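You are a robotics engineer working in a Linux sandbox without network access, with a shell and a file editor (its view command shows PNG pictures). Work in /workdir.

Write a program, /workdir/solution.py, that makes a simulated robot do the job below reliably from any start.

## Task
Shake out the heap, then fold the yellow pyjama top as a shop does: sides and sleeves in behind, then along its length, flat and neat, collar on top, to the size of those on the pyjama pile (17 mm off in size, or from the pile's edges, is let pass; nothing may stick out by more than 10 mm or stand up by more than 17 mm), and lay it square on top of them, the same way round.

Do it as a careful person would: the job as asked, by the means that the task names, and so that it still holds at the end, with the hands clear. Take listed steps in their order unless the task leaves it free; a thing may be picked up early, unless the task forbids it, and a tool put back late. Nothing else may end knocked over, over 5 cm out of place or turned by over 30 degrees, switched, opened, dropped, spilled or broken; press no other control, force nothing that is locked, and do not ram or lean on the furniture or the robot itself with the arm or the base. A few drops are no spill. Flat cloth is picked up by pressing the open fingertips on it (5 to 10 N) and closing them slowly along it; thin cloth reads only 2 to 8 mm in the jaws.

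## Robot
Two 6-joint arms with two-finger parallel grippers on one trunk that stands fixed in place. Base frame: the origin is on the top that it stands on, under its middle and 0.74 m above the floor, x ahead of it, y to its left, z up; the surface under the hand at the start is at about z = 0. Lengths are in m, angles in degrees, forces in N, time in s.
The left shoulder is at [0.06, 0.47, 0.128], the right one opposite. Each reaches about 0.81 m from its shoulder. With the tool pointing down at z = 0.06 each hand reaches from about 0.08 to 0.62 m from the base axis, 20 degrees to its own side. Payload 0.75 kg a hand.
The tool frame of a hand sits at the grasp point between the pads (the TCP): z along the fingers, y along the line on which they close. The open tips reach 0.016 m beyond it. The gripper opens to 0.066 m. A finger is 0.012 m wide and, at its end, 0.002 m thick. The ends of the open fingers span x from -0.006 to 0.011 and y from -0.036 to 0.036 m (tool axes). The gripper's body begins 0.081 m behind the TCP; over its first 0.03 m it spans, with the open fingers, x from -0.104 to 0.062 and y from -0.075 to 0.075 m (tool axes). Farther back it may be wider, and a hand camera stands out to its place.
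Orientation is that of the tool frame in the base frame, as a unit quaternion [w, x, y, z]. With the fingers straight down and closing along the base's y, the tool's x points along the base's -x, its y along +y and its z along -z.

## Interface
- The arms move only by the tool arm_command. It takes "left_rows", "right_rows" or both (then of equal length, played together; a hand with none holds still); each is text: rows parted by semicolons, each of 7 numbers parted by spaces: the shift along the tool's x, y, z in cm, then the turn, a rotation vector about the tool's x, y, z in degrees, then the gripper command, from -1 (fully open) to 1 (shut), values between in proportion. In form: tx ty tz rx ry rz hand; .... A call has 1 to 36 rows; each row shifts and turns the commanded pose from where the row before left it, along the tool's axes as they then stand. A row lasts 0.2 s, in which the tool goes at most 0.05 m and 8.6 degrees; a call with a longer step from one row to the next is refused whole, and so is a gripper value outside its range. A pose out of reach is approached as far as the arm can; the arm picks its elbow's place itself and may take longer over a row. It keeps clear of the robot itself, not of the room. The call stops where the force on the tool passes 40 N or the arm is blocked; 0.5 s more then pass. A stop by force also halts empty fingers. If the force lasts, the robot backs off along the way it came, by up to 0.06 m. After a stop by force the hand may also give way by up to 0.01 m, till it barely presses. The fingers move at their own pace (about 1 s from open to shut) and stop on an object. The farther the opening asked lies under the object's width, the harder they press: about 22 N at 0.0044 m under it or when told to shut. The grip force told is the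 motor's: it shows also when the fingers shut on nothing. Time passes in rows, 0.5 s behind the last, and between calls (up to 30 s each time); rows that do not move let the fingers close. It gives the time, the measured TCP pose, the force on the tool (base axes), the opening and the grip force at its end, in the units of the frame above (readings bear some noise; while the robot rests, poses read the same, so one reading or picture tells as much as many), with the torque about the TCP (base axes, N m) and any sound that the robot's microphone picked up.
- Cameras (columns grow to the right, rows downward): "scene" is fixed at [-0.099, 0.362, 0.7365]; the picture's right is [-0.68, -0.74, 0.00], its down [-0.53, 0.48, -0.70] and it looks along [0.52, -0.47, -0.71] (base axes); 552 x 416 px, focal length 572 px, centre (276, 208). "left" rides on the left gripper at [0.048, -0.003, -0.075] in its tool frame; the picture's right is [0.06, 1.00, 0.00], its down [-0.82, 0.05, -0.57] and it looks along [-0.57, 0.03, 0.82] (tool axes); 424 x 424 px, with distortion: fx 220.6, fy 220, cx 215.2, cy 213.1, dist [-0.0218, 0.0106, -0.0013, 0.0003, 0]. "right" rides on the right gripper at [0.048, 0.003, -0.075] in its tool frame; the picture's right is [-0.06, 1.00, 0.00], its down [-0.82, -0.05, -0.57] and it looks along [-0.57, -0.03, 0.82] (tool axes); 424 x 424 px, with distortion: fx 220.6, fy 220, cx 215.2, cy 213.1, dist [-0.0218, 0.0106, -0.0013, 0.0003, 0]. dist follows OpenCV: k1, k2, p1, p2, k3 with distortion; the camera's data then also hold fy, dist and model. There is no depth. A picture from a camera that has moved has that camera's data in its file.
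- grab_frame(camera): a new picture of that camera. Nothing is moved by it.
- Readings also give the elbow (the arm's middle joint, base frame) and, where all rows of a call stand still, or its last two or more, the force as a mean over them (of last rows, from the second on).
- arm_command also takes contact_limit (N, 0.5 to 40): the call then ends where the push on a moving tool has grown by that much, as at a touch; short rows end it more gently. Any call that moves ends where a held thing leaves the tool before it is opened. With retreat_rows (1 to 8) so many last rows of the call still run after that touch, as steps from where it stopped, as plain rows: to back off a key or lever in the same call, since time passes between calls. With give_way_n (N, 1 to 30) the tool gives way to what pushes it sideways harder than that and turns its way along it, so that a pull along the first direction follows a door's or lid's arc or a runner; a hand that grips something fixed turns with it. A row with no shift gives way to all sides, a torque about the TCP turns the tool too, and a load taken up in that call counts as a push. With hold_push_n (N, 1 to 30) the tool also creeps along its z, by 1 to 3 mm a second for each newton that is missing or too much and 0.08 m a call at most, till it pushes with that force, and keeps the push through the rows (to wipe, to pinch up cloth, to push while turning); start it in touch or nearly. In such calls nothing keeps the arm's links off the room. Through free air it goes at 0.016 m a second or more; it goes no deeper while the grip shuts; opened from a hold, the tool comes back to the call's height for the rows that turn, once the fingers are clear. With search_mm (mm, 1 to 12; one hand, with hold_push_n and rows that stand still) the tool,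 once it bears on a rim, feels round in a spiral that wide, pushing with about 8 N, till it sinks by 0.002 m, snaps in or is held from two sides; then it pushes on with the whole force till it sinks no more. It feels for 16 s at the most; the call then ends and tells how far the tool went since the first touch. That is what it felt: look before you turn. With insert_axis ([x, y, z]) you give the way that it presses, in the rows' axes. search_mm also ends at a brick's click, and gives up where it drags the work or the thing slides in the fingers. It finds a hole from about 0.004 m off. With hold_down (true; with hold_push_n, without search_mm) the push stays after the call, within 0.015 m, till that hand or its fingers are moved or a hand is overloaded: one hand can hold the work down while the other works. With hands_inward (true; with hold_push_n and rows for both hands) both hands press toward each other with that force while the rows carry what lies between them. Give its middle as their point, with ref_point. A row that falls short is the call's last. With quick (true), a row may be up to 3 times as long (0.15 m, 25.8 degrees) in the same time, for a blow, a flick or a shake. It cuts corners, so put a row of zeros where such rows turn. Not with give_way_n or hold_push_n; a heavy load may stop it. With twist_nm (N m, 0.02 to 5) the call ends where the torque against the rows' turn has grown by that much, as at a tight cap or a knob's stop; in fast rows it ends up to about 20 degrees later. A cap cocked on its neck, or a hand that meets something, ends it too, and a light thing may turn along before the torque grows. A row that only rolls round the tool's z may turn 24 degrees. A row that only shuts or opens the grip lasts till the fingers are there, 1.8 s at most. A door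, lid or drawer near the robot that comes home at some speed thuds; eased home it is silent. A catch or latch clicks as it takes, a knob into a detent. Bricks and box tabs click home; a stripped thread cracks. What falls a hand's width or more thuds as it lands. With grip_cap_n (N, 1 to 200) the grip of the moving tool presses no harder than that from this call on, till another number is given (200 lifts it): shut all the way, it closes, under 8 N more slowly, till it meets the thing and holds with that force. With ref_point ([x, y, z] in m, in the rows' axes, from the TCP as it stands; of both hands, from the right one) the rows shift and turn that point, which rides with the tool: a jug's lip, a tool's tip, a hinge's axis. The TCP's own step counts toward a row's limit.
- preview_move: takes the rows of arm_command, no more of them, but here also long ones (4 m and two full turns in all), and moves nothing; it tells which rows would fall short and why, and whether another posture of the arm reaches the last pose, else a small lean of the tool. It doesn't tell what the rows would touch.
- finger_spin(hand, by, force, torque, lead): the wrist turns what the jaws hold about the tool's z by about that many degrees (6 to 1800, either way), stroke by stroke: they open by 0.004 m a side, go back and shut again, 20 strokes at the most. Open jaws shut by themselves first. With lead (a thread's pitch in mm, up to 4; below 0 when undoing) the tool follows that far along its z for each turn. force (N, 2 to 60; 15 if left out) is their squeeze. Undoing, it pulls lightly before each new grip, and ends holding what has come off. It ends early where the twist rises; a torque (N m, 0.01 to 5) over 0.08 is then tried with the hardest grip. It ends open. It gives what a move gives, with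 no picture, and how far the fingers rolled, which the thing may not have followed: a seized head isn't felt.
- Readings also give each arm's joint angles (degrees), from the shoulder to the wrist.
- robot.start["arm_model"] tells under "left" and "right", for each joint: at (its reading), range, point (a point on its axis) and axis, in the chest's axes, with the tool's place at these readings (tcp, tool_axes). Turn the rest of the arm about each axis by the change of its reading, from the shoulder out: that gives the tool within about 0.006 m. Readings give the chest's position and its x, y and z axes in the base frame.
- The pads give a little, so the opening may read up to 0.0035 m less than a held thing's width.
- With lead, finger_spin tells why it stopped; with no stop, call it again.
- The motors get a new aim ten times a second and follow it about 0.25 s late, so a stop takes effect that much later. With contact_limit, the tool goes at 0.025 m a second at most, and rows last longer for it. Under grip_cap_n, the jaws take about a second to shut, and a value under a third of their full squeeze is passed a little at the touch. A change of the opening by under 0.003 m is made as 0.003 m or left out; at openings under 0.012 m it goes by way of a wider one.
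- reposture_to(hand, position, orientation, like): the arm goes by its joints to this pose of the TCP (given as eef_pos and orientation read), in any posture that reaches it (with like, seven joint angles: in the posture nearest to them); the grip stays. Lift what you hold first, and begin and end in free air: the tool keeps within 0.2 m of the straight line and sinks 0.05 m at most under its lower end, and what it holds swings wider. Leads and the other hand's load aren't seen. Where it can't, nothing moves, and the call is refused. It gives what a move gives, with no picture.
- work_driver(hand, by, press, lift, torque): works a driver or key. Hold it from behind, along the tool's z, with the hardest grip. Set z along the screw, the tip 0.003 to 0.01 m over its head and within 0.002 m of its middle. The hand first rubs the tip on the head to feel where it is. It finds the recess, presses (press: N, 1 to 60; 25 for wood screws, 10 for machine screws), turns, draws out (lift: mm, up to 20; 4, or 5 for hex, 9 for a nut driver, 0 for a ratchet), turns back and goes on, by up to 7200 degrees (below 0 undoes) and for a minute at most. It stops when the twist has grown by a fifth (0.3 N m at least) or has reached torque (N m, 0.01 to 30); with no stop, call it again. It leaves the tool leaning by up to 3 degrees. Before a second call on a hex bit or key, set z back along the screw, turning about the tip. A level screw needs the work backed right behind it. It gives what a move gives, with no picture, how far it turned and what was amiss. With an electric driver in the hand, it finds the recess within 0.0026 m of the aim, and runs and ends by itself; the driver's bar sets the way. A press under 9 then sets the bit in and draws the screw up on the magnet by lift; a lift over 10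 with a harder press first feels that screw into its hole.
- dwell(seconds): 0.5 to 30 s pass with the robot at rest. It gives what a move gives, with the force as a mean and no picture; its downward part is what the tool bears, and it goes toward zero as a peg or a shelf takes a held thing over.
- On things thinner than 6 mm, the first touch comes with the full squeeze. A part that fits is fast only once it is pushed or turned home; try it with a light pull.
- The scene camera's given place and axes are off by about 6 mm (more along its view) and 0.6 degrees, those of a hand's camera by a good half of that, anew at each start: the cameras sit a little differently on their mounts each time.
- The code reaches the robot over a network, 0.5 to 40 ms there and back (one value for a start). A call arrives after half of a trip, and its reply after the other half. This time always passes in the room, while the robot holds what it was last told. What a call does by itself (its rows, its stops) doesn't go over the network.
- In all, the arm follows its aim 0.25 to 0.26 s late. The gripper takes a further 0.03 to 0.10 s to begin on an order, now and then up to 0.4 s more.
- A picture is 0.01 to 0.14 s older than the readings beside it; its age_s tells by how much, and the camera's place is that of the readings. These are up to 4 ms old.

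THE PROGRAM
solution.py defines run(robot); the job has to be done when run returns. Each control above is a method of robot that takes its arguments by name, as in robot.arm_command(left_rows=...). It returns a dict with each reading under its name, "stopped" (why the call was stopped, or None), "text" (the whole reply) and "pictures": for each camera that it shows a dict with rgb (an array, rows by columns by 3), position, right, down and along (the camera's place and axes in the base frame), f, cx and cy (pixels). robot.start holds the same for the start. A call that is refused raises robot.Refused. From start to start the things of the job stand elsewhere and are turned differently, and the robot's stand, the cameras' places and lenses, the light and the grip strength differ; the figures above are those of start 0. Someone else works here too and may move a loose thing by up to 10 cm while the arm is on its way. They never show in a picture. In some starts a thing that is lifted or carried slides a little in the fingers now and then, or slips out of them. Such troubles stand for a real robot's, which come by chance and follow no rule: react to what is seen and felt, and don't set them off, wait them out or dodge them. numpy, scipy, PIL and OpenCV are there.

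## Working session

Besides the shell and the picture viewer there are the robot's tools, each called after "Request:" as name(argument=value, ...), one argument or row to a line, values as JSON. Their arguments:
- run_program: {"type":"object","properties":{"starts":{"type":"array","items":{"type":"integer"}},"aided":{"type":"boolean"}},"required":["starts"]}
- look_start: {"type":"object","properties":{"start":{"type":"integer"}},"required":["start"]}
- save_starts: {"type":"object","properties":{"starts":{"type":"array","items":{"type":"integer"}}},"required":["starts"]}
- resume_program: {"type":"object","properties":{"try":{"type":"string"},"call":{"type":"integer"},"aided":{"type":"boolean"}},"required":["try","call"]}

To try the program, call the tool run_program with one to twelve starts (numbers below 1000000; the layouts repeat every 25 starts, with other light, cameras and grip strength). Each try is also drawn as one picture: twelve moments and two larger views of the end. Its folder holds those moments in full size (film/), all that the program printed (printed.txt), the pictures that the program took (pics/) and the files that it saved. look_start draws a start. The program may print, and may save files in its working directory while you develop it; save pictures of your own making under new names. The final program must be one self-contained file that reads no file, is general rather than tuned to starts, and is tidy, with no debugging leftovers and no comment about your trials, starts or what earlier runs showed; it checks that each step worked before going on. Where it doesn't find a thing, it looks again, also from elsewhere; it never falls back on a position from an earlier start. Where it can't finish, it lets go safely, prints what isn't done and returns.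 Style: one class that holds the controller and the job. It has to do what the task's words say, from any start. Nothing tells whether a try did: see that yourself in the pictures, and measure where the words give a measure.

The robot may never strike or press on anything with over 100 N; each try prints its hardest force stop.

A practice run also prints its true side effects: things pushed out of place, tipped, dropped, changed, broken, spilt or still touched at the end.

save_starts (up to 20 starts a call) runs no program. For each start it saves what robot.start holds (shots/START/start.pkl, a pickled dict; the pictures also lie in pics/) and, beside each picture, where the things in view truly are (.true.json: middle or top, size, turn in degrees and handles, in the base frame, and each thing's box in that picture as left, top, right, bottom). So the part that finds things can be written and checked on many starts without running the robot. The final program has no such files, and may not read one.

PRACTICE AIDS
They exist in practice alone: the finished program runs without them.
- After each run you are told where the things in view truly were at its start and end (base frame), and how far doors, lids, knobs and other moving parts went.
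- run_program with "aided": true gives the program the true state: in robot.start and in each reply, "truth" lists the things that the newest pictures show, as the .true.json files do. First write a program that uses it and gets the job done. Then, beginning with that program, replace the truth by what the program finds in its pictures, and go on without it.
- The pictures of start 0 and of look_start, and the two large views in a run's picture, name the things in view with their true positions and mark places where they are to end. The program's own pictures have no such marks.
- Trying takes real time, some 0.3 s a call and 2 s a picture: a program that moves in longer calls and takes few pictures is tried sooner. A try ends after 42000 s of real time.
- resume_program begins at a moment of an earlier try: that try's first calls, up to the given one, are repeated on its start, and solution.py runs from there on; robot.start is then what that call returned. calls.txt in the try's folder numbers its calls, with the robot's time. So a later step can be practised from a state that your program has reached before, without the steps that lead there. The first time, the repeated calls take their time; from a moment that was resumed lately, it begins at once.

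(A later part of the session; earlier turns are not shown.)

```bash
cd /workdir/dev; cat core_head.py core_cam.py
```

```text
"""Shakes out a crumpled pyjama top, folds it as a shop does and lays it on the pile."""
import collections
import contextlib
import itertools
import math

import cv2
import numpy as np
from scipy.ndimage import map_coordinates
from scipy.optimize import least_squares
from scipy.spatial.transform import Rotation

cv2.setNumThreads(1)

HANDS = ("left", "right")
SIDE, OTHER = {"left": 1.0, "right": -1.0}, {"left": "right", "right": "left"}
UP = np.array([0.0, 0.0, 1.0])

# The arms: link lengths, the kink of the upper arm, joint ranges.
SHOULDER = {"left": np.array([0.06, 0.47, 0.128]), "right": np.array([0.06, -0.47, 0.128])}
UPPER_ARM, FOREARM, WRIST, KINK = 0.3059, 0.30, 0.20, 11.31
JOINT_LOW = np.array([-175.0, -104.0, 2.0, -175.0, 8.0, -175.0])
JOINT_HIGH = np.array([175.0, 70.0, 178.0, 175.0, 126.0, 175.0])
JOINT_SIGN = {"left": np.array([-1, 1, 1, -1, 1, -1]), "right": np.ones(6)}
TIP, FULL_OPENING, PRESS, MOST_ROLL = 0.016, 0.066, 7.0, 164.0
# Boxes (x, y and z ranges in tool axes) that enclose fingers, rail, camera mount and wrist.
GRIPPER = np.array([[(-0.012, 0.012), (-0.04, 0.04), (-0.08, 0.0)],
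                    [(-0.035, 0.062), (-0.075, 0.075), (-0.112, -0.078)],
                    [(-0.125, 0.03), (-0.035, 0.035), (-0.17, -0.08)],
                    [(-0.04, 0.04), (-0.04, 0.04), (-0.24, -0.11)]])
GRIPPER_POINTS = np.vstack([np.stack(np.meshgrid(*(np.linspace(*r, n) for r, n in zip(box, (4, 4, 3)))), -1).reshape(-1, 3)
                            for box in GRIPPER])

CAMERA_AT, CAMERA_AXES = np.array([0.048, 0.0, -0.075]), np.array([(0, -0.82, -0.57), (1, 0, 0), (0, -0.57, 0.82)])

# The workplace: walls ahead and on the left, the camera mast at the origin.
WALL_X, WALL_Y, ELBOW_LIMIT, MAST_RADIUS, FOOT_RADIUS = 0.735, 0.60, 0.515, 0.06, 0.115
PILE_TOP, RIM = 0.042, 0.012  # The rounded rim of a folded top does not show in its top's colour.

# The top, laid flat: the width of its body, its least length, and the least reach of an uncurled sleeve from its middle.
BODY_WIDTH, FLAT_LENGTH, SLEEVE_REACH = 0.325, 0.42, 0.224
MOON_AREA = 0.0015  # So much white shows only where the front lies up.
# Folds come out wider, and the front comes out shorter once it lies on top, than they are aimed.
HEM_ALLOWANCE, SLEEVE_ALLOWANCE, FOLD_ALLOWANCE = 0.010, 0.016, 0.014
EXTRA_LENGTH, SHORTENING = 0.011, 0.017

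# Ways to pinch: how far within the edge the inner fingertip presses, the opening, the tilt,
# and whether the outer finger sweeps the cloth to the inner one.
Pinch = collections.namedtuple("Pinch", "depth opening tilt sweep")
CUFF_PINCH, EDGE_PINCH, CORNER_PINCH = Pinch(0.019, 0.038, 0, False), Pinch(0.026, 0.04, 4, True), Pinch(0.04, 0.064, 22, True)
CORNER_SKEW, CORNER_BACK, UNTWIST, TAUT, LANDING, PULL, BRUSH, LAY_LEVEL = 45.0, 0.0, 0.75, 0.008, 0.015, 0.005, 0.04, 0.016
OPENING_PINCH = Pinch(0.032, 0.046, 6, True)
ATTEMPTS, LEEWAY = 5, 0.017
CUFF_AT, EVEN, HEM_INSET = (0.325, 0.247), 0.024, 0.02
COLLAR_PINCH, OVERDRAW, DRAW_RISE = Pinch(0.02, 0.038, 4, True), 0.004, 0.02
PAT_LEVEL = 0.012

# The plan view of the table: rows run along x, columns along y.
CELL, PLAN_CORNER, PLAN_SHAPE = 0.002, np.array([-0.04, -0.60]), (388, 600)


def vec(*values):
    return np.array(values, float)


def unit(v):
    return np.asarray(v, float) / (np.linalg.norm(v) + 1e-12)


def heading_of(v):
    return math.degrees(math.atan2(v[1], v[0]))


def along(heading):
    return vec(math.cos(math.radians(heading)), math.sin(math.radians(heading)), 0.0)


def wrapped(degrees):
    return (degrees + 180.0) % 360.0 - 180.0


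def turn(axis, degrees):
    return cv2.Rodrigues(unit(axis) * math.radians(degrees))[0]


def rotvec(R):
    return Rotation.from_matrix(R).as_rotvec()


def tool_axes(yaw, lean=0.0, toward=None):
    """Fingers down, closing across `yaw`, then leant so that they point toward a heading."""
    down = turn(UP, yaw) @ np.diag([-1.0, 1.0, -1.0])
    return turn(along((yaw if toward is None else toward) - 90.0), lean) @ down


def outward(hand, p):
    """Heading from the hand's shoulder to a point."""
    return heading_of(np.asarray(p)[:2] - SHOULDER[hand][:2])


def forward_kinematics(hand, q):
    """TCP, tool axes, and a point and the direction of every joint's axis."""
    ahead, across = along(q[0]), along(q[0] + 90.0)
    upper, fore = math.radians(q[1] + KINK), math.radians(q[1] + q[2])
    elbow = SHOULDER[hand] + UPPER_ARM * (math.sin(upper) * ahead + math.cos(upper) * UP)
    forearm = math.sin(fore) * ahead + math.cos(fore) * UP
    wrist = elbow + FOREARM * forearm
    rolled = tool_axes(q[0], 180.0 - q[1] - q[2]) @ turn(UP, q[3])
    R = rolled @ turn((0, 1, 0), q[4]) @ turn(UP, q[5])
    points = np.array([SHOULDER[hand], SHOULDER[hand], elbow, wrist, wrist, wrist])
    return wrist + WRIST * R[:, 2], R, points, np.array([UP, across, across, forearm, rolled[:, 1], R[:, 2]])


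def inverse_kinematics(hand, p, R):
    """Joint angles for a pose; where the arm is too short, those of the stretched arm."""
    w = p - WRIST * R[:, 2] - SHOULDER[hand]
    d = np.clip(np.linalg.norm(w), 0.05, UPPER_ARM + FOREARM - 1e-6)
    upper = math.degrees(math.atan2(math.hypot(w[0], w[1]), w[2])
                         - math.acos((UPPER_ARM ** 2 + d * d - FOREARM ** 2) / (2 * UPPER_ARM * d)))
    bend = 180.0 - math.degrees(math.acos((UPPER_ARM ** 2 + FOREARM ** 2 - d * d) / (2 * UPPER_ARM * FOREARM)))
    M = tool_axes(heading_of(w), 180.0 - upper - bend).T @ R
    wrist = np.degrees([math.atan2(M[1, 2], M[0, 2]), math.acos(np.clip(M[2, 2], -1, 1)), math.atan2(M[2, 1], -M[2, 0])])
    return vec(heading_of(w), upper - KINK, bend + KINK, *wrist)


def elbow_y(hand, q):
    return SHOULDER[hand][1] + UPPER_ARM * math.sin(math.radians(q[1] + KINK)) * math.sin(math.radians(q[0]))


def off_the_wall(hand, q):
    """Joint angles with the upper arm brought forward until the elbow clears the wall."""
    while elbow_y(hand, q) > ELBOW_LIMIT and q[1] < -KINK:
        q = q + (0, 1, -1, 0, 0, 0)
    return q


def feasible(hand, p, R, margin=1.0):
    """Whether the arm reaches the pose with room at its joints, clear of walls, mast and table."""
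    q = inverse_kinematics(hand, p, R)
    if q[2] < KINK + 12 + 8 * margin or abs(q[3]) > 120:
        return False
    if np.any(q < JOINT_LOW + 4 + 3 * margin) or np.any(q > JOINT_HIGH - 4 - 3 * margin):
        return False
    if elbow_y(hand, q) > ELBOW_LIMIT - 0.008 * margin:
        return False
    body = GRIPPER_POINTS @ R.T + p
    low = body[body[:, 2] < 0.16]
    return (body[:, 0].max() < WALL_X - 0.015 and body[:, 1].max() < WALL_Y - 0.02 and body[48:, 2].min() > 0.012
            and np.all(np.hypot(low[:, 0], low[:, 1]) > np.interp(low[:, 2], (0.03, 0.085, 0.1), (MAST_RADIUS, 0.048, 0.025)))
            and np.all(np.linalg.norm(low[:, :2] - SHOULDER[hand][:2], axis=1) > FOOT_RADIUS))


def leant_into_reach(hand, p, R, margin=1.0, roll=None):
    """The orientation nearest to R, leaning along the arm, in which the hand reaches p; the wrist goes on from `roll`."""
    axis = along(outward(hand, p) - 90.0)
    for lean in sorted(range(-60, 101, 2), key=abs):
        leant = turn(axis, lean) @ R
        wanted = inverse_kinematics(hand, p, leant)[5]
        wanted = wanted if roll is None else roll + wrapped(wanted - roll)
        leant = leant @ turn(UP, np.clip(wanted, -MOST_ROLL, MOST_ROLL) - wanted)
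        if feasible(hand, p, leant, margin):
            return leant
    raise RuntimeError(f"the {hand} hand cannot reach {np.round(p, 2)}")


def clearance(pose_a, pose_b):
    """Distance between two grippers."""
    nearest = np.inf
    for (p, R), (q, S) in ((pose_a, pose_b), (pose_b, pose_a)):
        local = ((GRIPPER_POINTS @ R.T + p - q) @ S)[:, None]
        outside = np.maximum(0.0, np.maximum(GRIPPER[:, :, 0] - local, local - GRIPPER[:, :, 1]))
        nearest = min(nearest, np.linalg.norm(outside, axis=2).min())
    return nearest


def between(pose_a, pose_b, share):
    return (pose_a[0] + share * (pose_b[0] - pose_a[0]),
            pose_a[1] @ cv2.Rodrigues(share * rotvec(pose_a[1].T @ pose_b[1]))[0])


def rows_between(pose_a, pose_b, pace, degrees):
    return max(1, math.ceil(np.linalg.norm(pose_b[0] - pose_a[0]) / pace),
               math.ceil(np.degrees(np.linalg.norm(rotvec(pose_a[1].T @ pose_b[1]))) / degrees))


def reaching(hand, tips, R, roll=None):
    """The TCP pose that puts the fingertips at a point, leaning from R no more than the arm needs."""
    for _ in range(2):
        R = leant_into_reach(hand, tips - TIP * R[:, 2], R, roll=roll)
    return tips - TIP * R[:, 2], R


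def pinch_axes(spots, depth=0.0, tilt=0.0, goals=None):
    """For each hand's (spot, direction of closing), the least leaning axes that keep the hands apart.

    The hands can go on by `depth` that way, and tilt so that the rear fingertip is the lower.
    With goals, (place, turn about the vertical), the wrists keep room to get there.
    """
    choices = []
    for hand, (place, closing) in spots.items():
        options = []
        for quarter, skew, lean in itertools.product((-90, 90), (0, -10, 10, -20, 20, -35, 35), range(-50, 51, 5)):
            heading = heading_of(closing) + skew
            R = turn(along(heading - 90), tilt) @ tool_axes(heading + quarter, lean)
            p = place - TIP * R[:, 2]
            if all(feasible(hand, p + shift, R) for shift in (0.0, depth * along(heading), 0.05 * UP)):
                roll, crowded = inverse_kinematics(hand, p, R)[5], False
                if goals:
                    (goal, twist), other = goals[hand], goals[OTHER[hand]][0]
                    roll = max(abs(roll), abs(roll - twist + outward(hand, goal) - outward(hand, p)))
                    crowded = np.linalg.norm(other - goal) < 0.2 and along(heading + quarter + twist) @ (other - goal) > 0
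                options.append((abs(lean) + 1.3 * abs(skew) + 0.2 * abs(roll) + 2 * max(0, abs(roll) - 155) + 60 * crowded, p, R))
        choices.append(options)
    for choice in sorted(itertools.product(*choices), key=lambda choice: sum(option[0] for option in choice))[:4000]:
        if len(choice) == 1 or clearance(choice[0][1:], choice[1][1:]) > 0.03:
            return {hand: option[2] for hand, option in zip(spots, choice)}
    raise RuntimeError("the cloth lies where the hands cannot pinch it")


def upright(R):
    """The axes with the fingers straight down that close in the same direction as R."""
    return tool_axes(heading_of(R[:, 1]) - 90.0)


def turn_to(direction, heading):
    """The least turn about the vertical that lays a direction along a heading, either way round."""
    return turn(UP, wrapped(2 * (heading - heading_of(direction))) / 2)


def looking_at(hand, p, target, tilt=6.0, roll=0.0):
    """Tool axes that point the fingers from p at a target, rolled about them and tilted back."""
    z = unit(target - p)
    x = -along(outward(hand, p))
    x = unit(x - z * (x @ z))
    return np.stack([x, np.cross(z, x), z], 1) @ turn(UP, roll) @ turn((0, 1, 0), tilt)


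def view_pose(hand, p, target):
    """A pose at or near p from which the hand's camera has a target in its free view."""
    for _ in range(60):
        R = looking_at(hand, p, target)
        if feasible(hand, p, R):
            return p, R
        p = p + 0.01 * unit(vec(0.16, 0.34 * SIDE[hand], 0.3) - p)
    raise RuntimeError(f"the {hand} hand cannot look at {np.round(target, 2)}")


def overhead_pose(hand, eye, points):
    """A pose with the hand's camera at the eye, or as near as the arm reaches, and most of the points clear of the fingers."""
    for _ in range(30):
        options, heading = [], outward(hand, eye)
        for roll, lean in itertools.product(range(-150, 151, 30), range(-20, 41, 10)):
            R = tool_axes(heading + roll, lean, heading)
            right, down, ahead = ((points - eye) @ R @ CAMERA_AXES).T
            free = (np.maximum(abs(right), abs(down)) < 0.88 * ahead) & ((down < -0.34 * ahead) | (abs(right) < 0.18 * ahead))
            if feasible(hand, eye - R @ CAMERA_AT, R):
                options.append((0.001 * abs(roll) - free.mean(), eye - R @ CAMERA_AT, R))
        if options:
            return min(options, key=lambda option: option[0])[1:]
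        eye = eye + 0.01 * unit(vec(0.3, 0.3 * SIDE[hand], 0.22) - eye)
    raise RuntimeError(f"the {hand} hand cannot look down from {np.round(eye, 2)}")


def bearing_views(hand, skip, count=13):
    """Poses that look at the table from places, tilts and rolls which differ widely."""
    poses = []
    for k in itertools.count(500 * skip):
        ahead, aside, high, tilt, roll = (0.5 + k * np.sqrt([2, 3, 5, 7, 11])) % 1
        target = vec(0.3, 0.04, 0.03) if hand == "left" or len(poses) % 2 else vec(0.38, -0.3, 0.0)
        p = vec(0.18 + 0.36 * ahead, SIDE[hand] * (0.42 * aside - 0.05), 0.2 + 0.22 * high)
        R = looking_at(hand, p, target, 25 * tilt - 3, 160 * roll - 80)
        if R[2, 2] < -0.6 and feasible(hand, p, R, 2):
            poses.append((roll, (p, R)))
        if len(poses) == count:
            return [pose for _, pose in sorted(poses, key=lambda item: item[0])]


def camera_axes(picture):
    u, _, v = np.linalg.svd(np.stack([picture["right"], picture["down"], picture["along"]], 1))
    return u @ v


def lens(picture):
    K = np.array([[picture["f"], 0, picture["cx"]], [0, picture.get("fy", picture["f"]), picture["cy"]], [0, 0, 1]], float)
    return K, np.asarray(picture.get("dist", np.zeros(5)), float)


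def sight_rays(picture, pixels):
    """Unit directions, in the camera's axes, of pixels."""
    flat = cv2.undistortPoints(np.asarray(pixels, float).reshape(-1, 1, 2), *lens(picture)).reshape(-1, 2)
    rays = np.c_[flat, np.ones(len(flat))]
    return rays / np.linalg.norm(rays, axis=1, keepdims=True)


def finger_mask(picture):
    """The pixels that the open fingers hide in a hand camera's picture."""
    mask = np.zeros(picture["rgb"].shape[:2], np.uint8)
    if "dist" in picture:
        cv2.fillPoly(mask, [np.array([(160, 150), (0, 188), (0, 424), (80, 424), (165, 195)]),
                            np.array([(278, 150), (424, 188), (424, 424), (345, 424), (275, 195)])], 1)
    return mask


def features(picture):
    """Sight rays and descriptors of the picture's distinct spots, the black robot left out."""
    rgb = picture["rgb"]
    value = cv2.GaussianBlur(rgb.max(2), (0, 0), 2)
    hidden = cv2.dilate((value < 0.42 * np.median(value)).astype(np.uint8), np.ones((7, 7), np.uint8)) | finger_mask(picture)
    spots, described = cv2.SIFT_create(700, contrastThreshold=0.012).detectAndCompute(
        cv2.cvtColor(rgb, cv2.COLOR_RGB2GRAY), 255 * (1 - hidden))
    if len(spots) < 2:
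        return np.zeros((0, 3)), np.zeros((0, 128), np.float32)
    return sight_rays(picture, [s.pt for s in spots]), np.sqrt(described / (described.sum(1, keepdims=True) + 1e-9))


def corrected_camera(picture, errors):
    """Place and axes of a camera, given the errors of its mount and of its arm's joint readings."""
    position, axes = np.asarray(picture["position"], float), picture["axes"]
    mount_turn = cv2.Rodrigues(errors[6:9])[0]
    if picture["camera"] == "scene":
        return position + errors[9:], mount_turn @ axes
    p, R = forward_kinematics(picture["camera"], picture["joints"])[:2]
    q, S = forward_kinematics(picture["camera"], picture["joints"] + np.degrees(errors[:6]))[:2]
    return q + S @ (R.T @ (position - p) + errors[9:]), S @ mount_turn @ R.T @ axes


def calibrate(pictures):
    """Errors of joints and mounts that make the sight rays to matching spots meet; and the rays that do, per camera."""
    found = [features(picture) for picture in pictures]
    matcher, pairs = cv2.BFMatcher(), []
    for i, (rays_i, described_i) in enumerate(found):
        for j, (rays_j, described_j) in enumerate(found[:i]):
            if min(len(rays_i), len(rays_j)) < 2 or np.linalg.norm(pictures[i]["position"] - pictures[j]["position"]) < 0.02:
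                continue
            good = [m for m, second in matcher.knnMatch(described_i, described_j, k=2) if m.distance < 0.78 * second.distance]
            if len(good) >= 6:
                pairs += [(i, j, *rays_i[m.queryIdx], *rays_j[m.trainIdx]) for m in good]
    if not pairs:
        raise RuntimeError("the cameras show nothing to take their bearings from")
    pairs = np.array(pairs)
    first, second = pairs[:, 0].astype(int), pairs[:, 1].astype(int)
    cameras = HANDS + ("scene",)
    owner = np.array([cameras.index(picture["camera"]) for picture in pictures])
    arm_spread = [0.02, 0.01, 0.01] + [0.06] * 3 + [0.005] * 3 + [0.003] * 3
    spread = np.array(arm_spread * 2 + [1e-6] * 6 + [0.008] * 3 + [0.006] * 3)

    def misses(x):
        placed = [corrected_camera(picture, x.reshape(3, 12)[k]) for picture, k in zip(pictures, owner)]
        positions, axes = np.array([c[0] for c in placed]), np.array([c[1] for c in placed])
        a = np.einsum("nij,nj->ni", axes[first], pairs[:, 2:5])
        b = np.einsum("nij,nj->ni", axes[second], pairs[:, 5:8])
        base = positions[first] - positions[second]
        normal_a, normal_b = np.cross(base, a), np.cross(base, b)
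        return (a * normal_b).sum(1) / np.sqrt((normal_a ** 2).sum(1) + (normal_b ** 2).sum(1) + 1e-12)

    x = np.zeros(len(spread))
    for scale in [0.06] * 3 + [0.03] * 3 + [0.012] * 3 + [0.006] * 3 + [0.003] * 5:
        miss = misses(x)
        weight = 0.3 / scale ** 2 / (1 + (miss / scale) ** 2) ** 2
        slopes = np.stack([(misses(x + 1e-6 * step) - miss) / 1e-6 for step in np.eye(len(x))], 1)
        x -= np.linalg.solve(slopes.T @ (slopes * weight[:, None]) + np.diag(spread ** -2.0),
                             slopes.T @ (weight * miss) + x / spread ** 2)
    meet = np.abs(misses(x)) < 0.004
    support = {camera: int(np.sum(meet & ((owner[first] == k) | (owner[second] == k)))) for k, camera in enumerate(cameras)}
    return dict(zip(cameras, x.reshape(3, 12))), support
```

```bash
cd /workdir/dev; cat core_see.py core_plan.py
```

```text
def cells_to_table(cells):
    """Table coordinates of OpenCV points (column, row) of the plan view."""
    return PLAN_CORNER + CELL * np.asarray(cells, float).reshape(-1, 2)[:, ::-1]


def project(picture, points):
    """Pixels of points and their distance ahead of the camera."""
    local = (np.asarray(points, np.float32) - picture["place"].astype(np.float32)) @ picture["view"].astype(np.float32)
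    depth = np.maximum(local[..., 2], 1e-3)
    x, y = np.clip(local[..., 0] / depth, -1.6, 1.6), np.clip(local[..., 1] / depth, -1.6, 1.6)
    K, (k1, k2, p1, p2, k3) = lens(picture)
    r2 = x * x + y * y
    radial = 1 + r2 * (k1 + r2 * (k2 + r2 * k3))
    u = K[0, 0] * (x * radial + 2 * p1 * x * y + p2 * (r2 + 2 * x * x)) + K[0, 2]
    v = K[1, 1] * (y * radial + p1 * (r2 + 2 * y * y) + 2 * p2 * x * y) + K[1, 2]
    return np.stack([u, v], -1).astype(np.float32), depth


def plan_points(height, step=1):
    rows, columns = np.mgrid[:PLAN_SHAPE[0]:step, :PLAN_SHAPE[1]:step]
    return np.stack([PLAN_CORNER[0] + CELL * rows, PLAN_CORNER[1] + CELL * columns, np.full(rows.shape, height)], -1).astype(np.float32)


def colour_layers(picture):
    """Per pixel, from 0 to 255: yellow cloth, the pile's top, white print, and not hidden by the robot.

    Colours are judged against the wood of the table in the same picture.
    """
    def chroma(blur):
        smooth = cv2.GaussianBlur(picture["rgb"].astype(np.float32), (0, 0), blur)
        log = np.log(smooth + 3)
        return np.stack([log[..., 0] - log[..., 1], log[..., 1] - log[..., 2], smooth.max(2)], -1)

    fine, coarse, fingers = chroma(0.7), chroma(1.6), finger_mask(picture)
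    on_table = cv2.remap(coarse * (1 - fingers)[..., None], project(picture, plan_points(0.0, 3))[0], None, cv2.INTER_NEAREST)
    warm = on_table[(on_table[..., 0] > 0.08) & (on_table[..., 1] > 0.2) & (on_table[..., 2] > 35)]
    if len(warm) < 50:
        return np.zeros(fingers.shape + (4,), np.uint8)
    tint = warm[:, 1] - warm[:, 0]
    wood = np.median(warm[tint < np.percentile(tint, 15) + 0.16], 0)
    red, yellow = fine[..., 0] - wood[0], fine[..., 1] - wood[1]
    neutral = (np.abs(coarse[..., 0] - wood[0] + 0.25) < 0.22) & (np.abs(coarse[..., 1] - wood[1] + 0.42) < 0.25)
    robot = (neutral & (coarse[..., 2] < 0.55 * wood[2])) | (coarse[..., 2] < 0.2 * wood[2])
    hidden = cv2.dilate(cv2.morphologyEx(robot.astype(np.uint8), cv2.MORPH_OPEN, square(5)) | fingers,
                        square(7))
    cloth = np.clip((yellow - red - 0.05) / 0.26, 0, 1) * (red > -0.3) * (yellow > 0)
    pile = np.clip((-red - 0.2) / 0.35, 0, 1) * np.clip((yellow + 0.8) / 0.2, 0, 1)
    white = (yellow < -0.25) & (red > -0.42) & (fine[..., 2] > 0.85 * wood[2])
    return (255 * np.stack([cloth, pile, white, 1 - hidden], -1)).round().astype(np.uint8)


def plan_views(pictures, height):
    """Each picture's colour layers laid on a level plane, and how much each cell of it counts."""
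    points = plan_points(height)
    for picture in pictures:
        pixels, depth = project(picture, points)
        flat = cv2.remap(picture["layers"], pixels, None, cv2.INTER_LINEAR) / np.float32(255)
        steep = (picture["place"][2] - height) / np.linalg.norm(points - picture["place"].astype(np.float32), axis=2)
        yield flat[..., :3], (flat[..., 3] > 0.99) * np.clip(steep - 0.35, 0, 1) ** 2 / depth ** 2 * picture.get("trust", 1)


def plan(pictures, height):
    """The blended plan view: layers for cloth, pile and print, and where anything was seen."""
    blend = total = 0
    for layers, weight in plan_views(pictures, height):
        blend, total = blend + layers * weight[..., None], total + weight
    return blend / (total[..., None] + 1e-9), total > 0


def square(size):
    return np.ones((size, size), np.uint8)


def area(mask):
    return float(mask.sum()) * CELL ** 2


def centre_of(patch):
    return vec(*cells_to_table(cv2.findNonZero(patch)).mean(0), 0.0)


def largest_patch(mask):
    """The largest connected part of a mask, with its holes filled."""
    mask = cv2.morphologyEx(mask.astype(np.uint8), cv2.MORPH_OPEN, square(3))
    contours = cv2.findContours(mask, cv2.RETR_EXTERNAL, cv2.CHAIN_APPROX_NONE)[0]
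    patch = np.zeros(mask.shape, np.uint8)
    if contours:
        cv2.drawContours(patch, [max(contours, key=cv2.contourArea)], -1, 1, cv2.FILLED)
    return patch


def outline(patch):
    """Points on the table round a patch."""
    contours = cv2.findContours(patch, cv2.RETR_EXTERNAL, cv2.CHAIN_APPROX_NONE)[0]
    if not contours:
        raise RuntimeError("the cloth is not to be seen")
    return cells_to_table(max(contours, key=len))


def cloth_in(pictures, height):
    """The yellow top in plan: its patch, the white print on it, and whether all of its edge is in view."""
    layers, seen = plan(pictures, height)
    yellow = largest_patch(layers[..., 0] > 0.5)
    hull = cv2.fillConvexPoly(np.zeros_like(yellow), cv2.convexHull(cv2.findNonZero(yellow)), 1) if yellow.any() else yellow
    white = cv2.morphologyEx((layers[..., 2] > 0.5).astype(np.uint8), cv2.MORPH_OPEN, square(3)) & hull
    patch = largest_patch(cv2.morphologyEx(yellow | white, cv2.MORPH_CLOSE, square(3)))
    return {"patch": patch, "white": white, "height": height,
            "whole": area(patch) > 0.01 and area(cv2.dilate(patch, square(5)) & (1 - patch) & ~seen) < 0.0002}


def bared(cloth, pictures):
    """How much of the place where the cloth was seen shows none in newer pictures."""
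    layers, seen = plan(pictures, cloth["height"])
    inside = cv2.erode(cloth["patch"], square(13)) & (1 - cv2.dilate(cloth["white"], square(21)))
    return area(cv2.morphologyEx(inside & seen & (np.maximum(layers[..., 0], layers[..., 2]) < 0.2), cv2.MORPH_OPEN, square(9)))


def footprint(pictures, height=0.006):
    """The part of the table that a heap covers from all sides."""
    return largest_patch(sum(weight * ((np.maximum(layers[..., 0], layers[..., 2]) < 0.3) - 0.12)
                             for layers, weight in plan_views(pictures, height)) < 0)


def distance_field(patch):
    """A function that tells how far points lie outside a patch (below zero: inside)."""
    field = cv2.distanceTransform(1 - patch, cv2.DIST_L2, 5) - cv2.distanceTransform(patch, cv2.DIST_L2, 5)
    field = CELL * (field - 0.5 * np.sign(field))
    return lambda points: map_coordinates(field, ((np.asarray(points)[:, :2] - PLAN_CORNER) / CELL).T, order=1, mode="nearest")


def tip_of(patch, point, radius=0.035):
    """The direction in which the cloth spreads from a point of its outline."""
    near = cells_to_table(cv2.findNonZero(patch)) - point
    return unit(vec(*near[np.linalg.norm(near, axis=1) < radius].mean(0), 0.0))


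def far_ends(patch):
    """The two points of a patch that lie farthest apart."""
    hull = cv2.convexHull(outline(patch).astype(np.float32)).reshape(-1, 2).astype(float)
    return max(itertools.combinations(hull, 2), key=lambda two: np.linalg.norm(two[0] - two[1]))


def spot(end, length, aside, height=0.0):
    """A point given by its distance from a square end, along the cloth and to the left of that."""
    return end["middle"] + length * along(end["heading"]) + aside * along(end["heading"] + 90) + height * UP


def seen_from(end, points):
    """Distances of table points from a square end, along the cloth and to the left of that."""
    return (np.asarray(points)[..., :2] - end["middle"][:2]) @ np.stack([along(end["heading"]), along(end["heading"] + 90)], 1)[:2]


def square_end(patch, width, depth, near=None):
    """The end of a patch that is most like the end of a strip of this width, with straight sides `depth` long.

    Gives its middle, the heading into the cloth, its width, the share of its edges that lie as they should,
    the length of the patch and its outline as seen from there.
    """
    distance = distance_field(patch)
    across, down = np.linspace(-0.45, 0.45, 31), np.linspace(0.012, depth, 20)

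    def misses(x):
        end = {"middle": vec(x[0], x[1], 0), "heading": 1000 * x[2]}
        return distance(np.vstack([spot(end, 0.0, x[3] * across[:, None])] + [spot(end, down[:, None], side * x[3] / 2) for side in (-1, 1)]))

    edge = outline(patch)
    centre = centre_of(patch)[:2]
    corners = cv2.approxPolyDP(cv2.convexHull(edge.astype(np.float32)), 0.004, True).reshape(-1, 2)
    guesses = []
    for a, b in itertools.permutations(corners.astype(float), 2):
        heading = heading_of(b - a) + 90
        if 0.6 * width < np.linalg.norm(b - a) < 1.25 * width and along(heading)[:2] @ (centre - a) > 0:
            if near is None or abs(wrapped(heading - near)) < 35:
                guesses.append(vec(*(a + b) / 2, heading / 1000, np.linalg.norm(b - a)))
    fits = []
    for x in sorted(guesses, key=lambda x: np.minimum(np.abs(misses(x)), 0.03).sum())[:6]:
        for scale in (0.01, 0.003):
            x = least_squares(misses, x, loss="cauchy", f_scale=scale, x_scale=0.01, diff_step=1e-3, max_nfev=25).x
        fit = np.mean(1 / (1 + (misses(x) / 0.007) ** 4))
        fits.append((fit - 2 * abs(x[3] - width), {"middle": vec(x[0], x[1], 0), "heading": wrapped(1000 * x[2]), "width": x[3], "fit": fit}))
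    if not fits:
        return None
    end = max(fits, key=lambda item: item[0])[1]
    local = seen_from(end, edge)
    return dict(end, length=local[np.abs(local[:, 1]) < 0.085, 0].max() + CELL / 2, local=local)


def breadth(local, side, length):
    """How far an outline, as seen from a square end, reaches to one side at a distance from that end."""
    apart = np.abs(local[:, 0] - length)
    return (side * local[apart < apart.min() + 0.004, 1]).max()


def cross_section(local, length):
    """The middle and the width of an outline at a distance from a square end."""
    left, right = breadth(local, 1, length), breadth(local, -1, length)
    return (left - right) / 2, left + right


def cuff_of(local, side):
    """The place, along and aside, at which to take the cuff of an outline."""
    length = local[side * local[:, 1] > (side * local[:, 1]).max() - 0.004, 0].mean() - 0.012
    return length, breadth(local, side, length)


def collar_tips(local):
    """The middle between the shoulders of an outline, and by hand the ends of its collar."""
    chest = local[np.abs(local[:, 0] - local[:, 0].max() + 0.06) < 0.02, 1]
    middle, tips = (chest.max() + chest.min()) / 2, {}
    for hand in HANDS:
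        aside = SIDE[hand] * (local[:, 1] - middle)
        tips[hand] = local[np.argmax(local[:, 0] - 10 * (aside - 0.058) ** 2 - (aside < 0.045))]
    return middle, tips


def pile_in(pictures):
    """The pile's top: its middle, the heading of its collar, its size and its outline; None if it does not show."""
    layers = plan(pictures, PILE_TOP - 0.002)[0]
    patch = largest_patch(layers[..., 1] > 0.5)
    moon = patch & (layers[..., 2] > 0.5)
    end = square_end(patch, 0.18, 0.17, heading_of(centre_of(patch) - centre_of(moon))) if moon.any() else None
    return end and dict(end, middle=spot(end, end["length"] / 2, 0), length=end["length"] + RIM, width=end["width"] + RIM,
                        outline=outline(patch))


def overhangs(pile, patch):
    """How far a patch reaches beyond the pile's edges: at the collar, at the fold, on the left and on the right."""
    local = seen_from(pile, outline(patch))
    return vec(*(np.max(sign * local[:, axis]) - size / 2
                 for axis, size in enumerate((pile["length"], pile["width"])) for sign in (1, -1)))


def hand_for(end, side):
    """The hand that is nearer to a side of cloth which lies along the table."""
    return "left" if side * along(end["heading"] + 90)[1] > 0 else "right"


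def ready_to_fold(top):
    return (not top["face_up"] and not top["curled"] and top["fit"] > 0.93 and top["length"] > FLAT_LENGTH
            and abs(top["heading"]) > 171 and top["middle"][0] < 0.58)


def straight(end, width, short):
    """Whether folded cloth has even sides about a width apart, up to `short` of its far end."""
    sides = np.array([[breadth(end["local"], side, length) for length in np.arange(0.02, end["length"] - short, 0.01)] for side in (1, -1)])
    return np.ptp(sides, axis=1).max() < EVEN and abs(sides.max(1).sum() - width) < EVEN + 0.002


def arch(start, goal, rise):
    """Points on the way over which an edge is folded, with a rest at the goal."""
    return [start + (goal - start) * (1 - math.cos(a)) / 2 + rise * math.sin(a) * UP for a in np.radians([36, 72, 108, 144, 180, 180])]


def near(pile, goal):
    ahead, aside = seen_from(goal, pile["middle"])
    return abs(aside) < 0.022 and math.hypot(ahead, aside) < 0.04 and abs(wrapped(pile["heading"] - goal["heading"])) < 15


def slid(pile, way, share=1.0):
    """The pile after a share of a way: (distance to its left, its turn)."""
    distance, twist = share * way[0], share * way[1]
    chord = distance * np.sinc(twist / 360) * along(pile["heading"] + 90 + twist / 2)
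    return dict(pile, middle=pile["middle"] + chord, heading=pile["heading"] + twist)


def way_to(pile, goal):
    """The way that comes nearest to bringing the pile to a goal pose."""
    def misses(way):
        there = slid(pile, way)
        return np.append((there["middle"] - goal["middle"])[:2], 0.0015 * wrapped(there["heading"] - goal["heading"]))

    distance, twist = least_squares(misses, (seen_from(pile, goal["middle"])[1], 0.0), x_scale=(0.01, 5)).x
    return distance, np.clip(twist, -300 * abs(distance), 300 * abs(distance))


def pushing_point(way):
    """Where, along the pile's side, a push makes it take a way."""
    return 0.014 * math.radians(way[1]) / way[0]


def pushing(hand, pile, way, first, last, leans):
    """Fingertip poses that steer the pile between two shares of a way, or None if the hand cannot follow."""
    side = -math.copysign(1, way[0])
    stages = [(slid(pile, way, first), 0.036)] + [(slid(pile, way, share), -0.006) for share in np.linspace(first, last, 6)]
    for nearer, lean, yaw in itertools.product((0.0, 0.025), leans, (90, -90)):
        point = np.clip(pushing_point(way), -0.065, 0.045) - nearer
        poses = [(spot(stage, max(point, -0.065), side * (pile["width"] / 2 + gap), 0.012),
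                  tool_axes(stage["heading"] + yaw, lean, stage["heading"] - 90 * side)) for stage, gap in stages]
        if all(feasible(hand, p - TIP * R[:, 2], R) for p, R in poses):
            if np.ptp([inverse_kinematics(hand, p - TIP * R[:, 2], R)[5] for p, R in poses]) < 180:
                return poses
    return None


def pushes(pile, way, tiers=3):
    """The hands and their poses that slide the pile, in one push or two; None if they cannot.

    Fingers that lean well back touch the lowest top alone, so that the others ride on it.
    """
    for leans, share in itertools.product(((30, 35, 25, 40, 45, 50), (20, 15, 10), (5, 0))[:tiers], (0.0, 0.4, 0.6, 0.25)):
        rest = pushing("right", pile, way, share, 1.0, leans)
        first = rest and share and pushing("left", pile, way, 0.0, share, (30, 40, 50, 58))
        if rest and (first or not share):
            return [(hand, poses) for hand, poses in (("left", first), ("right", rest)) if poses]
    return None


def possible_way(pile, goal):
    """The way that the hands can follow which is most like the best one toward a goal pose, with its pushes."""
    distance, twist = way_to(pile, goal)
    for share, more in itertools.product((1.0, 0.93, 0.75, 0.5), (0, -4, 4, -8, 8, -13, 13)):
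        way = share * distance, share * (twist + more)
        planned = pushes(pile, way)
        if planned:
            return way, planned
    raise RuntimeError("the hands cannot get behind the pile")


def way_into_reach(pile, cloth):
    """The way on which to slide the pile so that both hands reach it, short of the cloth and with a way back."""
    options = []
    for way in itertools.product(np.arange(0.03, 0.36, 0.015), range(-60, 61, 5)):
        there = slid(pile, way)
        room = np.hypot(*np.maximum(0, np.abs(seen_from(there, cloth)) - (pile["length"] / 2, pile["width"] / 2)).T).min()
        first, last = (spot(there, ahead, 0.075) - SHOULDER["left"] for ahead in (-0.13, 0.095))
        reach = max(np.hypot(*first[:2]) - 0.02, np.hypot(*last[:2]))
        cramped = max(0, 0.19 - np.hypot(*(spot(there, -0.115, -0.075) - SHOULDER["right"])[:2]))
        if room > 0.025 and first[0] > 0.0 and reach < 0.75 and there["middle"][1] < cloth[:, 1].min() and abs(pushing_point(way)) < 0.075:
            options.append((10 * max(0, reach - 0.66) + 10 * max(0, 0.08 - first[0]) + 10 * cramped + 0.5 * way[0]
                            + 0.0015 * abs(way[1]) / way[0], way))
    for _, way in sorted(options):
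        if pushes(pile, way, 2) and pushes(slid(pile, way), way_to(slid(pile, way), pile), 2):
            return way
    raise RuntimeError("the pile cannot be brought within reach of both hands")
```

```bash
cd /workdir/dev; sed -n 1,360p job.py
```

```text
class Job:
    """Drives the two arms and their cameras through the job."""

    def __init__(self, robot):
        self.robot, self.reply = robot, robot.start
        self.errors = {camera: np.zeros(12) for camera in HANDS + ("scene",)}
        self.sent = {hand: self.reading(hand) for hand in HANDS}
        self.opening = {hand: FULL_OPENING for hand in HANDS}
        self.pressed = set()  # Hands whose aim has shifted by pressing.
        self.cloth = None  # The top as last seen, until it is touched.
        self.free_end = None  # The heading toward the end by which the top is best shaken open.
        self.home = self.pile = None  # Where the pile belongs, and where it is.
        self.undone = "shaking out the heap"

    # ---- Arms. Plans are made in true poses; the arms are told, and read, poses that carry their joints' errors.

    def reading(self, hand):
        return vec(*self.reply[hand + "_eef_pos"]), Rotation.from_quat(np.roll(self.reply[hand + "_orientation"], -1)).as_matrix()

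    def with_errors(self, hand, pose, sign):
        return forward_kinematics(hand, inverse_kinematics(hand, *pose) + sign * np.degrees(self.errors[hand][:6]))[:2]

    def aim(self, hand):
        """The true pose that the hand was last sent to."""
        return self.with_errors(hand, self.sent[hand], 1)

    def tips(self, hand):
        """Where the fingertips truly are."""
        p, R = self.with_errors(hand, self.reading(hand), 1)
        return p + TIP * R[:, 2]

    def here(self, hand):
        """The fingertips' place and the axes that the hand was last sent to."""
        p, R = self.aim(hand)
        return p + TIP * R[:, 2], R

    def gap(self, hand):
        return self.reply[hand + "_finger_gap"]

    def send(self, paths, **options):
        """Plays a list of true poses with openings per hand; returns why it was stopped, if it was."""
        reach = 3 if options.get("quick") else 1
        rows, ends = {hand: [] for hand in paths}, {hand: [] for hand in paths}
        last = {hand: self.sent[hand] for hand in paths}
        for steps in zip(*paths.values()):
            goals = {hand: self.with_errors(hand, step[:2], -1) for hand, step in zip(paths, steps)}
            parts = max(rows_between(last[hand], goals[hand], 0.0495 * reach, 8.5 * reach) for hand in paths)
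            for hand, step in zip(paths, steps):
                for p, R in [between(last[hand], goals[hand], k / parts) for k in range(1, parts + 1)]:
                    q, S = last[hand]
                    numbers = (*(100 * (p - q) @ S), *np.degrees(rotvec(S.T @ R)), 1 - 2 * step[2] / FULL_OPENING)
                    rows[hand].append(" ".join(f"{number:.4f}" for number in numbers))
                    ends[hand].append(((p, R), step[2]))
                    last[hand] = p, R
        for first in range(0, max(map(len, rows.values())), 36):
            self.reply = self.robot.arm_command(**{hand + "_rows": "; ".join(rows[hand][first:first + 36]) for hand in paths}, **options)
            for hand in paths:
                self.sent[hand], self.opening[hand] = ends[hand][first:first + 36][-1]
            if self.reply["stopped"]:
                self.sent.update({hand: self.reading(hand) for hand in paths})
                return self.reply["stopped"]
        return None

    def route(self, legs, start=None):
        """Poses, row by row, along straight legs; raises where an arm cannot follow or the hands come too near.

        A leg maps hands to (fingertip position, axes, opening), and may hold a "pace" (m a row) and a least number of "rows".
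        """
        hands = [hand for hand in HANDS if any(hand in leg for leg in legs)]
        now = {hand: (start or {}).get(hand) or (*self.aim(hand), self.opening[hand]) for hand in HANDS}
        paths = {hand: [] for hand in hands}
        for leg in legs:
            goals = dict(now)
            rolls = {hand: inverse_kinematics(hand, *now[hand][:2])[5] for hand in hands}
            for lean in range(0, 45, 4):
                for hand in set(hands) & set(leg):
                    tips, R, opening = leg[hand]
                    goals[hand] = (*reaching(hand, tips, turn(along(-90 * SIDE[hand] - 90), lean) @ R, rolls[hand]), opening)
                if clearance(goals["left"][:2], goals["right"][:2]) > 0.03:
                    break
            count = max(leg.get("rows", 1), *(rows_between(now[hand], goals[hand], leg.get("pace", 0.047), 8.2 * max(1, leg.get("pace", 0) / 0.05))
                                              for hand in hands))
            for hand in hands:
                for k in range(1, count + 1):
                    p, R = between(now[hand], goals[hand], k / count)
                    R = leant_into_reach(hand, p, R, 0.2, rolls[hand])
                    rolls[hand] = inverse_kinematics(hand, p, R)[5]
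                    paths[hand].append((p, R, goals[hand][2]))
            now = goals
        if not self.apart(paths):
            raise RuntimeError("the hands would meet")
        return paths

    def apart(self, paths):
        count = max(map(len, paths.values()))
        left, right = (paths.get(hand) or [self.aim(hand)] * count for hand in HANDS)
        return all(np.linalg.norm(a[0] - b[0]) > 0.45 or clearance(a[:2], b[:2]) > 0.015 for a, b in zip(left, right))

    def move(self, *legs, **options):
        return self.send(self.route(legs), **options)

    def swing(self, goals):
        """Takes empty hands through free air, by their joints, to (TCP, axes, opening)."""
        ends = {hand: (inverse_kinematics(hand, *self.aim(hand)), inverse_kinematics(hand, *goal[:2])) for hand, goal in goals.items()}

        def poses(hand, count):
            return [forward_kinematics(hand, off_the_wall(hand, q))[:2] for q in np.linspace(*ends[hand], count + 1)]

        count = max(1, *(math.ceil(1.05 * sum(rows_between(a, b, 0.00495, 0.85) for a, b in zip(way, way[1:])) / 10)
                         for way in (poses(hand, 4) for hand in goals)))
        paths = {hand: [(*pose, goals[hand][2]) for pose in poses(hand, count)[1:]] for hand in goals}
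        if len(paths) == 2 and not self.apart(paths):
            first = next((hand for hand in HANDS if self.apart({hand: paths[hand]})), None)
            if first is None:
                raise RuntimeError("the hands would meet")
            self.swing({first: goals[first]})
            return self.swing({hand: goals[hand] for hand in goals if hand != first})
        if self.send(paths):
            raise RuntimeError("a hand was held up on its way")
        for hand in goals:
            if hand in self.pressed or np.linalg.norm(self.reading(hand)[0] - self.sent[hand][0]) > 0.02:
                self.settle(hand)

    # ---- Cameras.

    def take(self, camera):
        picture = dict(self.robot.grab_frame(camera=camera)["pictures"][camera], camera=camera)
        picture["position"], picture["axes"] = vec(*picture["position"]), camera_axes(picture)
        if camera in HANDS:
            picture["joints"] = vec(*self.reply[camera + "_joint angles"])[[0, 1, 3, 4, 5, 6]] * JOINT_SIGN[camera]
        return picture

    def placed(self, picture):
        picture["place"], picture["view"] = corrected_camera(picture, self.errors[picture["camera"]])
        picture["layers"] = colour_layers(picture)
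        return picture

    def view_from(self, views):
        """Pictures from poses (TCP, axes) of one hand or both."""
        self.swing({hand: (*pose, FULL_OPENING) for hand, pose in views.items()})
        return [self.take(hand) for hand in views]

    def park(self, *hands):
        self.swing({hand: (*view_pose(hand, vec(0.33, 0.33 * SIDE[hand], 0.34), vec(0.33, 0.0, 0.0)), FULL_OPENING) for hand in hands})

    def settle(self, hand):
        """Restates the hand's aim outright, as pressing shifts it by an amount that is not told."""
        p, R = self.sent[hand]
        self.reply = self.robot.reposture_to(hand=hand, position=p.tolist(), orientation=np.roll(Rotation.from_matrix(R).as_quat(), 1).tolist(),
                                             like=list(self.reply[hand + "_joint angles"]))
        self.pressed.discard(hand)

    def take_bearings(self):
        """Looks at the table from many sides, and finds the errors of the joints from what the pictures have in common."""
        pictures = []
        for rounds in range(3):
            for hand in HANDS:
                self.park(*HANDS)
                for pose in bearing_views(hand, rounds):
                    pictures += self.view_from({hand: pose})
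                pictures.append(self.take("scene"))
            self.errors, support = calibrate(pictures)
            if min(support[hand] for hand in HANDS) > 500:
                return [self.placed(picture) for picture in pictures if picture["camera"] in HANDS]
        raise RuntimeError("the cameras show too little to take their bearings from")

    def survey(self, centre, radius=0.25, level=0.0):
        """Pictures of the table round a centre, by both hands."""
        pictures, height = [], min(0.38, level + 0.05 + 1.3 * radius)
        for ahead, across in ((-1, -0.3), (0, 0.3), (1, 0.0)):
            pictures += self.view_from({
                hand: view_pose(hand, vec(centre[0] - 0.03 + 0.4 * ahead * radius, centre[1] + (0.09 + 0.32 * radius) * SIDE[hand], height),
                                vec(centre[0] + 0.55 * ahead * radius, centre[1] - across * radius * SIDE[hand], level))
                for hand in HANDS})
        return [self.placed(picture) for picture in pictures]

    def look_down(self, centre, level):
        """Pictures by the right hand from all round a place that is too far for the left."""
        pictures = []
        for ahead, across in ((-0.1, 0.0), (0.0, 0.09), (-0.02, -0.1), (0.05, 0.0)):
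            target = vec(centre[0], centre[1], level)
            pictures += self.view_from({"right": view_pose("right", target + (ahead, across, 0.25), target)})
        return [self.placed(picture) for picture in pictures]

    def look(self, centre, radius, height, level=0.0):
        """The top as it lies now, outlined at a height; where it is not all in view, looks from elsewhere too."""
        pictures = self.survey(centre, radius, level)
        for elsewhere in ((0.35, 0.05), (0.35, -0.2), (0.35, 0.25), None):
            self.cloth = cloth_in(pictures, height)
            if self.cloth["whole"]:
                return self.cloth
            if elsewhere:
                pictures += self.survey(elsewhere)
        raise RuntimeError("the yellow top is not to be seen")

    # ---- Taking hold of cloth, carrying it and letting it go.

    def pinch(self, grasps, style=EDGE_PINCH, goals=None, level=0.0, doubt=0.0):
        """Presses the open fingertips on the cloth and closes them along it, deeper in after a miss.

        A grasp is (point of the edge, direction into the cloth), on a surface at `level` or up to `doubt` higher.
        Returns how far from the edge each hand holds.
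        """
        grasps = {hand: (edge + (level + doubt) * UP, inward) for hand, (edge, inward) in grasps.items()}
        axes, poses = pinch_axes(grasps, style.depth * style.sweep, style.tilt, goals), {}
        for hand, (edge, inward) in grasps.items():
            closing = axes[hand][:, 1] * np.sign(axes[hand][:, 1] @ inward)
            inward, sweep = unit(closing * (1, 1, 0)), style.opening / 2 * closing * (1, 1, -1)
            poses[hand] = edge + style.depth * inward - sweep + 0.005 * UP, inward, style.sweep * sweep
        self.swing({hand: (*reaching(hand, poses[hand][0] + 0.12 * UP, R), style.opening) for hand, R in axes.items()})
        cloth, self.cloth = self.cloth, None
        if cloth and not doubt and bared(cloth, [self.placed(self.take(hand)) for hand in grasps]) > 0.001:
            raise RuntimeError("the top has been moved")
        self.move({hand: (poses[hand][0] + 0.025 * UP, R, style.opening) for hand, R in axes.items()})
        depths = {}
        for hand, R in axes.items():
            centre, inward, sweep = poses[hand]
            for deeper, aside in ((0, 0), (0.004, 0.004), (0.008, -0.004), (0.013, 0)):
                tips = centre + deeper * inward + aside * np.cross(UP, inward)
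                self.move({hand: (tips + 0.016 * UP, R, style.opening)}, {"rows": 2, hand: (tips, R, style.opening)})
                self.press_and_close(hand, sweep, doubt)
                if 0.0015 <= self.gap(hand) < 0.02:
                    depths[hand] = style.depth + deeper
                    break
                place, opening = self.here(hand)[0], self.gap(hand) + 0.02
                self.move({hand: (place, R, opening)}, {hand: (place + 0.02 * UP, R, opening)})
            else:
                raise RuntimeError("the fingers get no hold on the cloth")
        return depths

    def press_and_close(self, hand, shift, doubt):
        (p, R), opening = self.aim(hand), self.opening[hand]
        count = max(6, round(opening / 0.0075))
        path = [(p, R, opening)] * (5 + round(doubt / 0.004))
        path += [(p + min(k, count) / count * shift, R, opening * max(0, 1 - (k - 1) / count)) for k in range(1, count + 3)]
        self.pressed.add(hand)
        if self.send({hand: path}, hold_push_n=PRESS, insert_axis=(-R[2]).round(4).tolist()):
            self.send({hand: [(*self.aim(hand), 0.0)]})
        else:
            p, R = self.sent[hand]
            self.sent[hand] = vec(p[0], p[1], self.reading(hand)[0][2] - 0.005), R

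    def holds(self, hand):
        return self.opening[hand] < 0.01 and self.gap(hand) > 0.0006

    def carry(self, *legs, **options):
        paths = self.route(legs)
        if self.send(paths, **options) or not all(map(self.holds, paths)):
            raise RuntimeError("the cloth has slipped or caught")

    def shifted(self, shift, hands=HANDS):
        """A leg that moves shut hands alike."""
        return {"rows": 2, **{hand: (self.here(hand)[0] + shift, self.here(hand)[1], 0.0) for hand in hands}}

    def let_go(self, aways, opening=0.035, rise=0.04):
        """Opens the fingers and draws them away and up."""
        now = {hand: self.here(hand) for hand in aways}
        self.move({hand: (p, R, opening) for hand, (p, R) in now.items()},
                  {"rows": 2, "pace": 0.02, **{hand: (p + aways[hand] + rise * UP, R, opening) for hand, (p, R) in now.items()}},
                  {hand: (p + aways[hand] + 0.12 * UP, R, opening) for hand, (p, R) in now.items()})

    def put_down(self):
        """Lowers whatever the hands still hold, trailing it if it hangs, and takes them up, open."""
        holding = [hand for hand in HANDS if self.holds(hand)]
        for hand in HANDS:
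            if hand not in holding and (self.opening[hand] < 0.01 or self.here(hand)[0][2] < 0.1):
                with contextlib.suppress(RuntimeError):
                    self.let_go({hand: 0.03 * SIDE[hand] * along(90)})
                    self.park(hand)
        if holding:
            middle = np.mean([self.here(hand)[0] for hand in holding], 0)
            if middle[2] > 0.2:
                middle[:2], shift = (0.5 if middle[0] < 0.35 else 0.2, 0.07), -middle
            else:
                shift = -middle
            middle[2] = min(middle[2], 0.025 + self.level_at(middle))
            with contextlib.suppress(RuntimeError):
                self.move(self.shifted(middle + shift, holding))
            self.send({hand: [(*self.aim(hand), 0.035)] for hand in holding})
            self.let_go({hand: 0.0 for hand in holding})

    def persist(self, look, act):
        """Looks, and acts on what is seen; after a miss or a slip lets go and does both again."""
        for last in (False, False, True):
            seen = look()
            try:
                act(seen)
                return seen
            except RuntimeError as trouble:
                if last:
                    raise
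                print(f"While {self.undone}, {trouble}.")
                self.put_down()

    def pair(self, centre, span, axes, facing=0.0, **more):
        """A leg that takes the shut hands to either side of a point, turned together to face a heading."""
        return {**more, **{hand: (vec(*centre) + SIDE[hand] * span / 2 * along(facing + 90), turn(UP, facing) @ axes[hand], 0.0)
                           for hand in HANDS}}

    def take_end(self, end, left_side, half, goal, facing_there=0.0):
        """Pinches a square end with both hands, the left one on the given side of it, so that they can take it to a goal.

        Returns the hands' axes as for facing straight ahead, the heading they face, and how deep they hold.
        """
        facing = wrapped(end["heading"] + 90 - 90 * left_side)
        depths = self.pinch({hand: (spot(end, 0.0, left_side * SIDE[hand] * half), along(end["heading"])) for hand in HANDS},
                            goals={hand: (vec(*goal[:2], 0) + SIDE[hand] * half * along(facing_there + 90), facing_there - facing)
                                   for hand in HANDS})
        return {hand: turn(UP, -facing) @ self.here(hand)[1] for hand in HANDS}, facing, depths

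    def hang(self, centre, span, axes, facing):
        """Lifts the cloth until it hangs free, and turns it to face straight ahead."""
        turning = ((1, 0.0, 0.14), (0.7, 0.03, 0.26), (0.35, 0.05, 0.36)) if abs(facing) > 45 else ()
        self.carry(self.shifted(0.05 * UP), *(self.pair((0.34, y, z), span, axes, share * facing) for share, y, z in turning),
                   self.pair(centre, span, axes))

    def shake(self, centre, span, axes):
        self.carry(*(self.pair(centre + ahead * along(0), span, axes, pace=0.15) for ahead in (0.06, -0.06, 0.06, -0.06, 0.0)), quick=True)

    # ---- The pile. Only the right arm reaches it where it belongs, so it is slid to the middle for the laying on, and back.

    def level_at(self, point):
        """The height of what lies under a point: the pile or the table."""
        over = self.pile and np.all(np.abs(seen_from(self.pile, point)) < (self.pile["length"] / 2 + 0.02, self.pile["width"] / 2 + 0.02))
        return PILE_TOP if over else 0.0

    def find_pile(self, expected):
        """Looks at the pile from close by; where it is not as expected, searches within the right arm's reach."""
        places = [vec(x, y, 0) for y in (-0.38, -0.12) for x in (0.25, 0.45)]
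        for place in ([expected["middle"]] if expected else []) + places:
            for _ in range(2):
                pile = pile_in(self.look_down(place, PILE_TOP))
                if pile is None:
                    break
                if pile["fit"] > 0.75 and np.linalg.norm(pile["middle"] - place) < 0.06:
                    return pile
                place = pile["middle"]
        raise RuntimeError("the pile is not to be seen")

    def find_stack(self, expected):
        """The pile's pose, going by the yellow top that lies on it."""
        for place in (expected["middle"], (expected["middle"] + self.home["middle"]) / 2, vec(0.35, -0.2, 0)):
            patch = cloth_in(self.look_down(place, PILE_TOP), PILE_TOP + 0.014)["patch"]
            end = area(patch) > 0.03 and square_end(patch, expected["width"], 0.15, expected["heading"])
            if end:
                return dict(expected, middle=spot(end, end["length"] / 2, 0), heading=end["heading"])
        raise RuntimeError("the top is not to be seen on the pile")

    def slide(self, goal):
        """Slides the pile along an arc toward a goal pose, with two open fingertips against its side."""
        way, planned = possible_way(self.pile, goal)
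        for hand, poses in planned:
            self.park(*HANDS)
            (start, first), back = poses[0], unit(poses[-2][0] - poses[-1][0])
            self.swing({hand: (*reaching(hand, start + 0.14 * UP, first), FULL_OPENING)})
            stopped = (self.move({hand: (start + 0.02 * UP, first, FULL_OPENING)}, {"rows": 2, hand: (start, first, FULL_OPENING)})
                       or self.move(*({"pace": 0.014, hand: (p, R, FULL_OPENING)} for p, R in poses[1:])))
            place, R = self.here(hand)
            self.move({hand: (place + 0.025 * back + 0.01 * UP, R, FULL_OPENING)}, {hand: (place + 0.03 * back + 0.14 * UP, R, FULL_OPENING)})
            if stopped:
```

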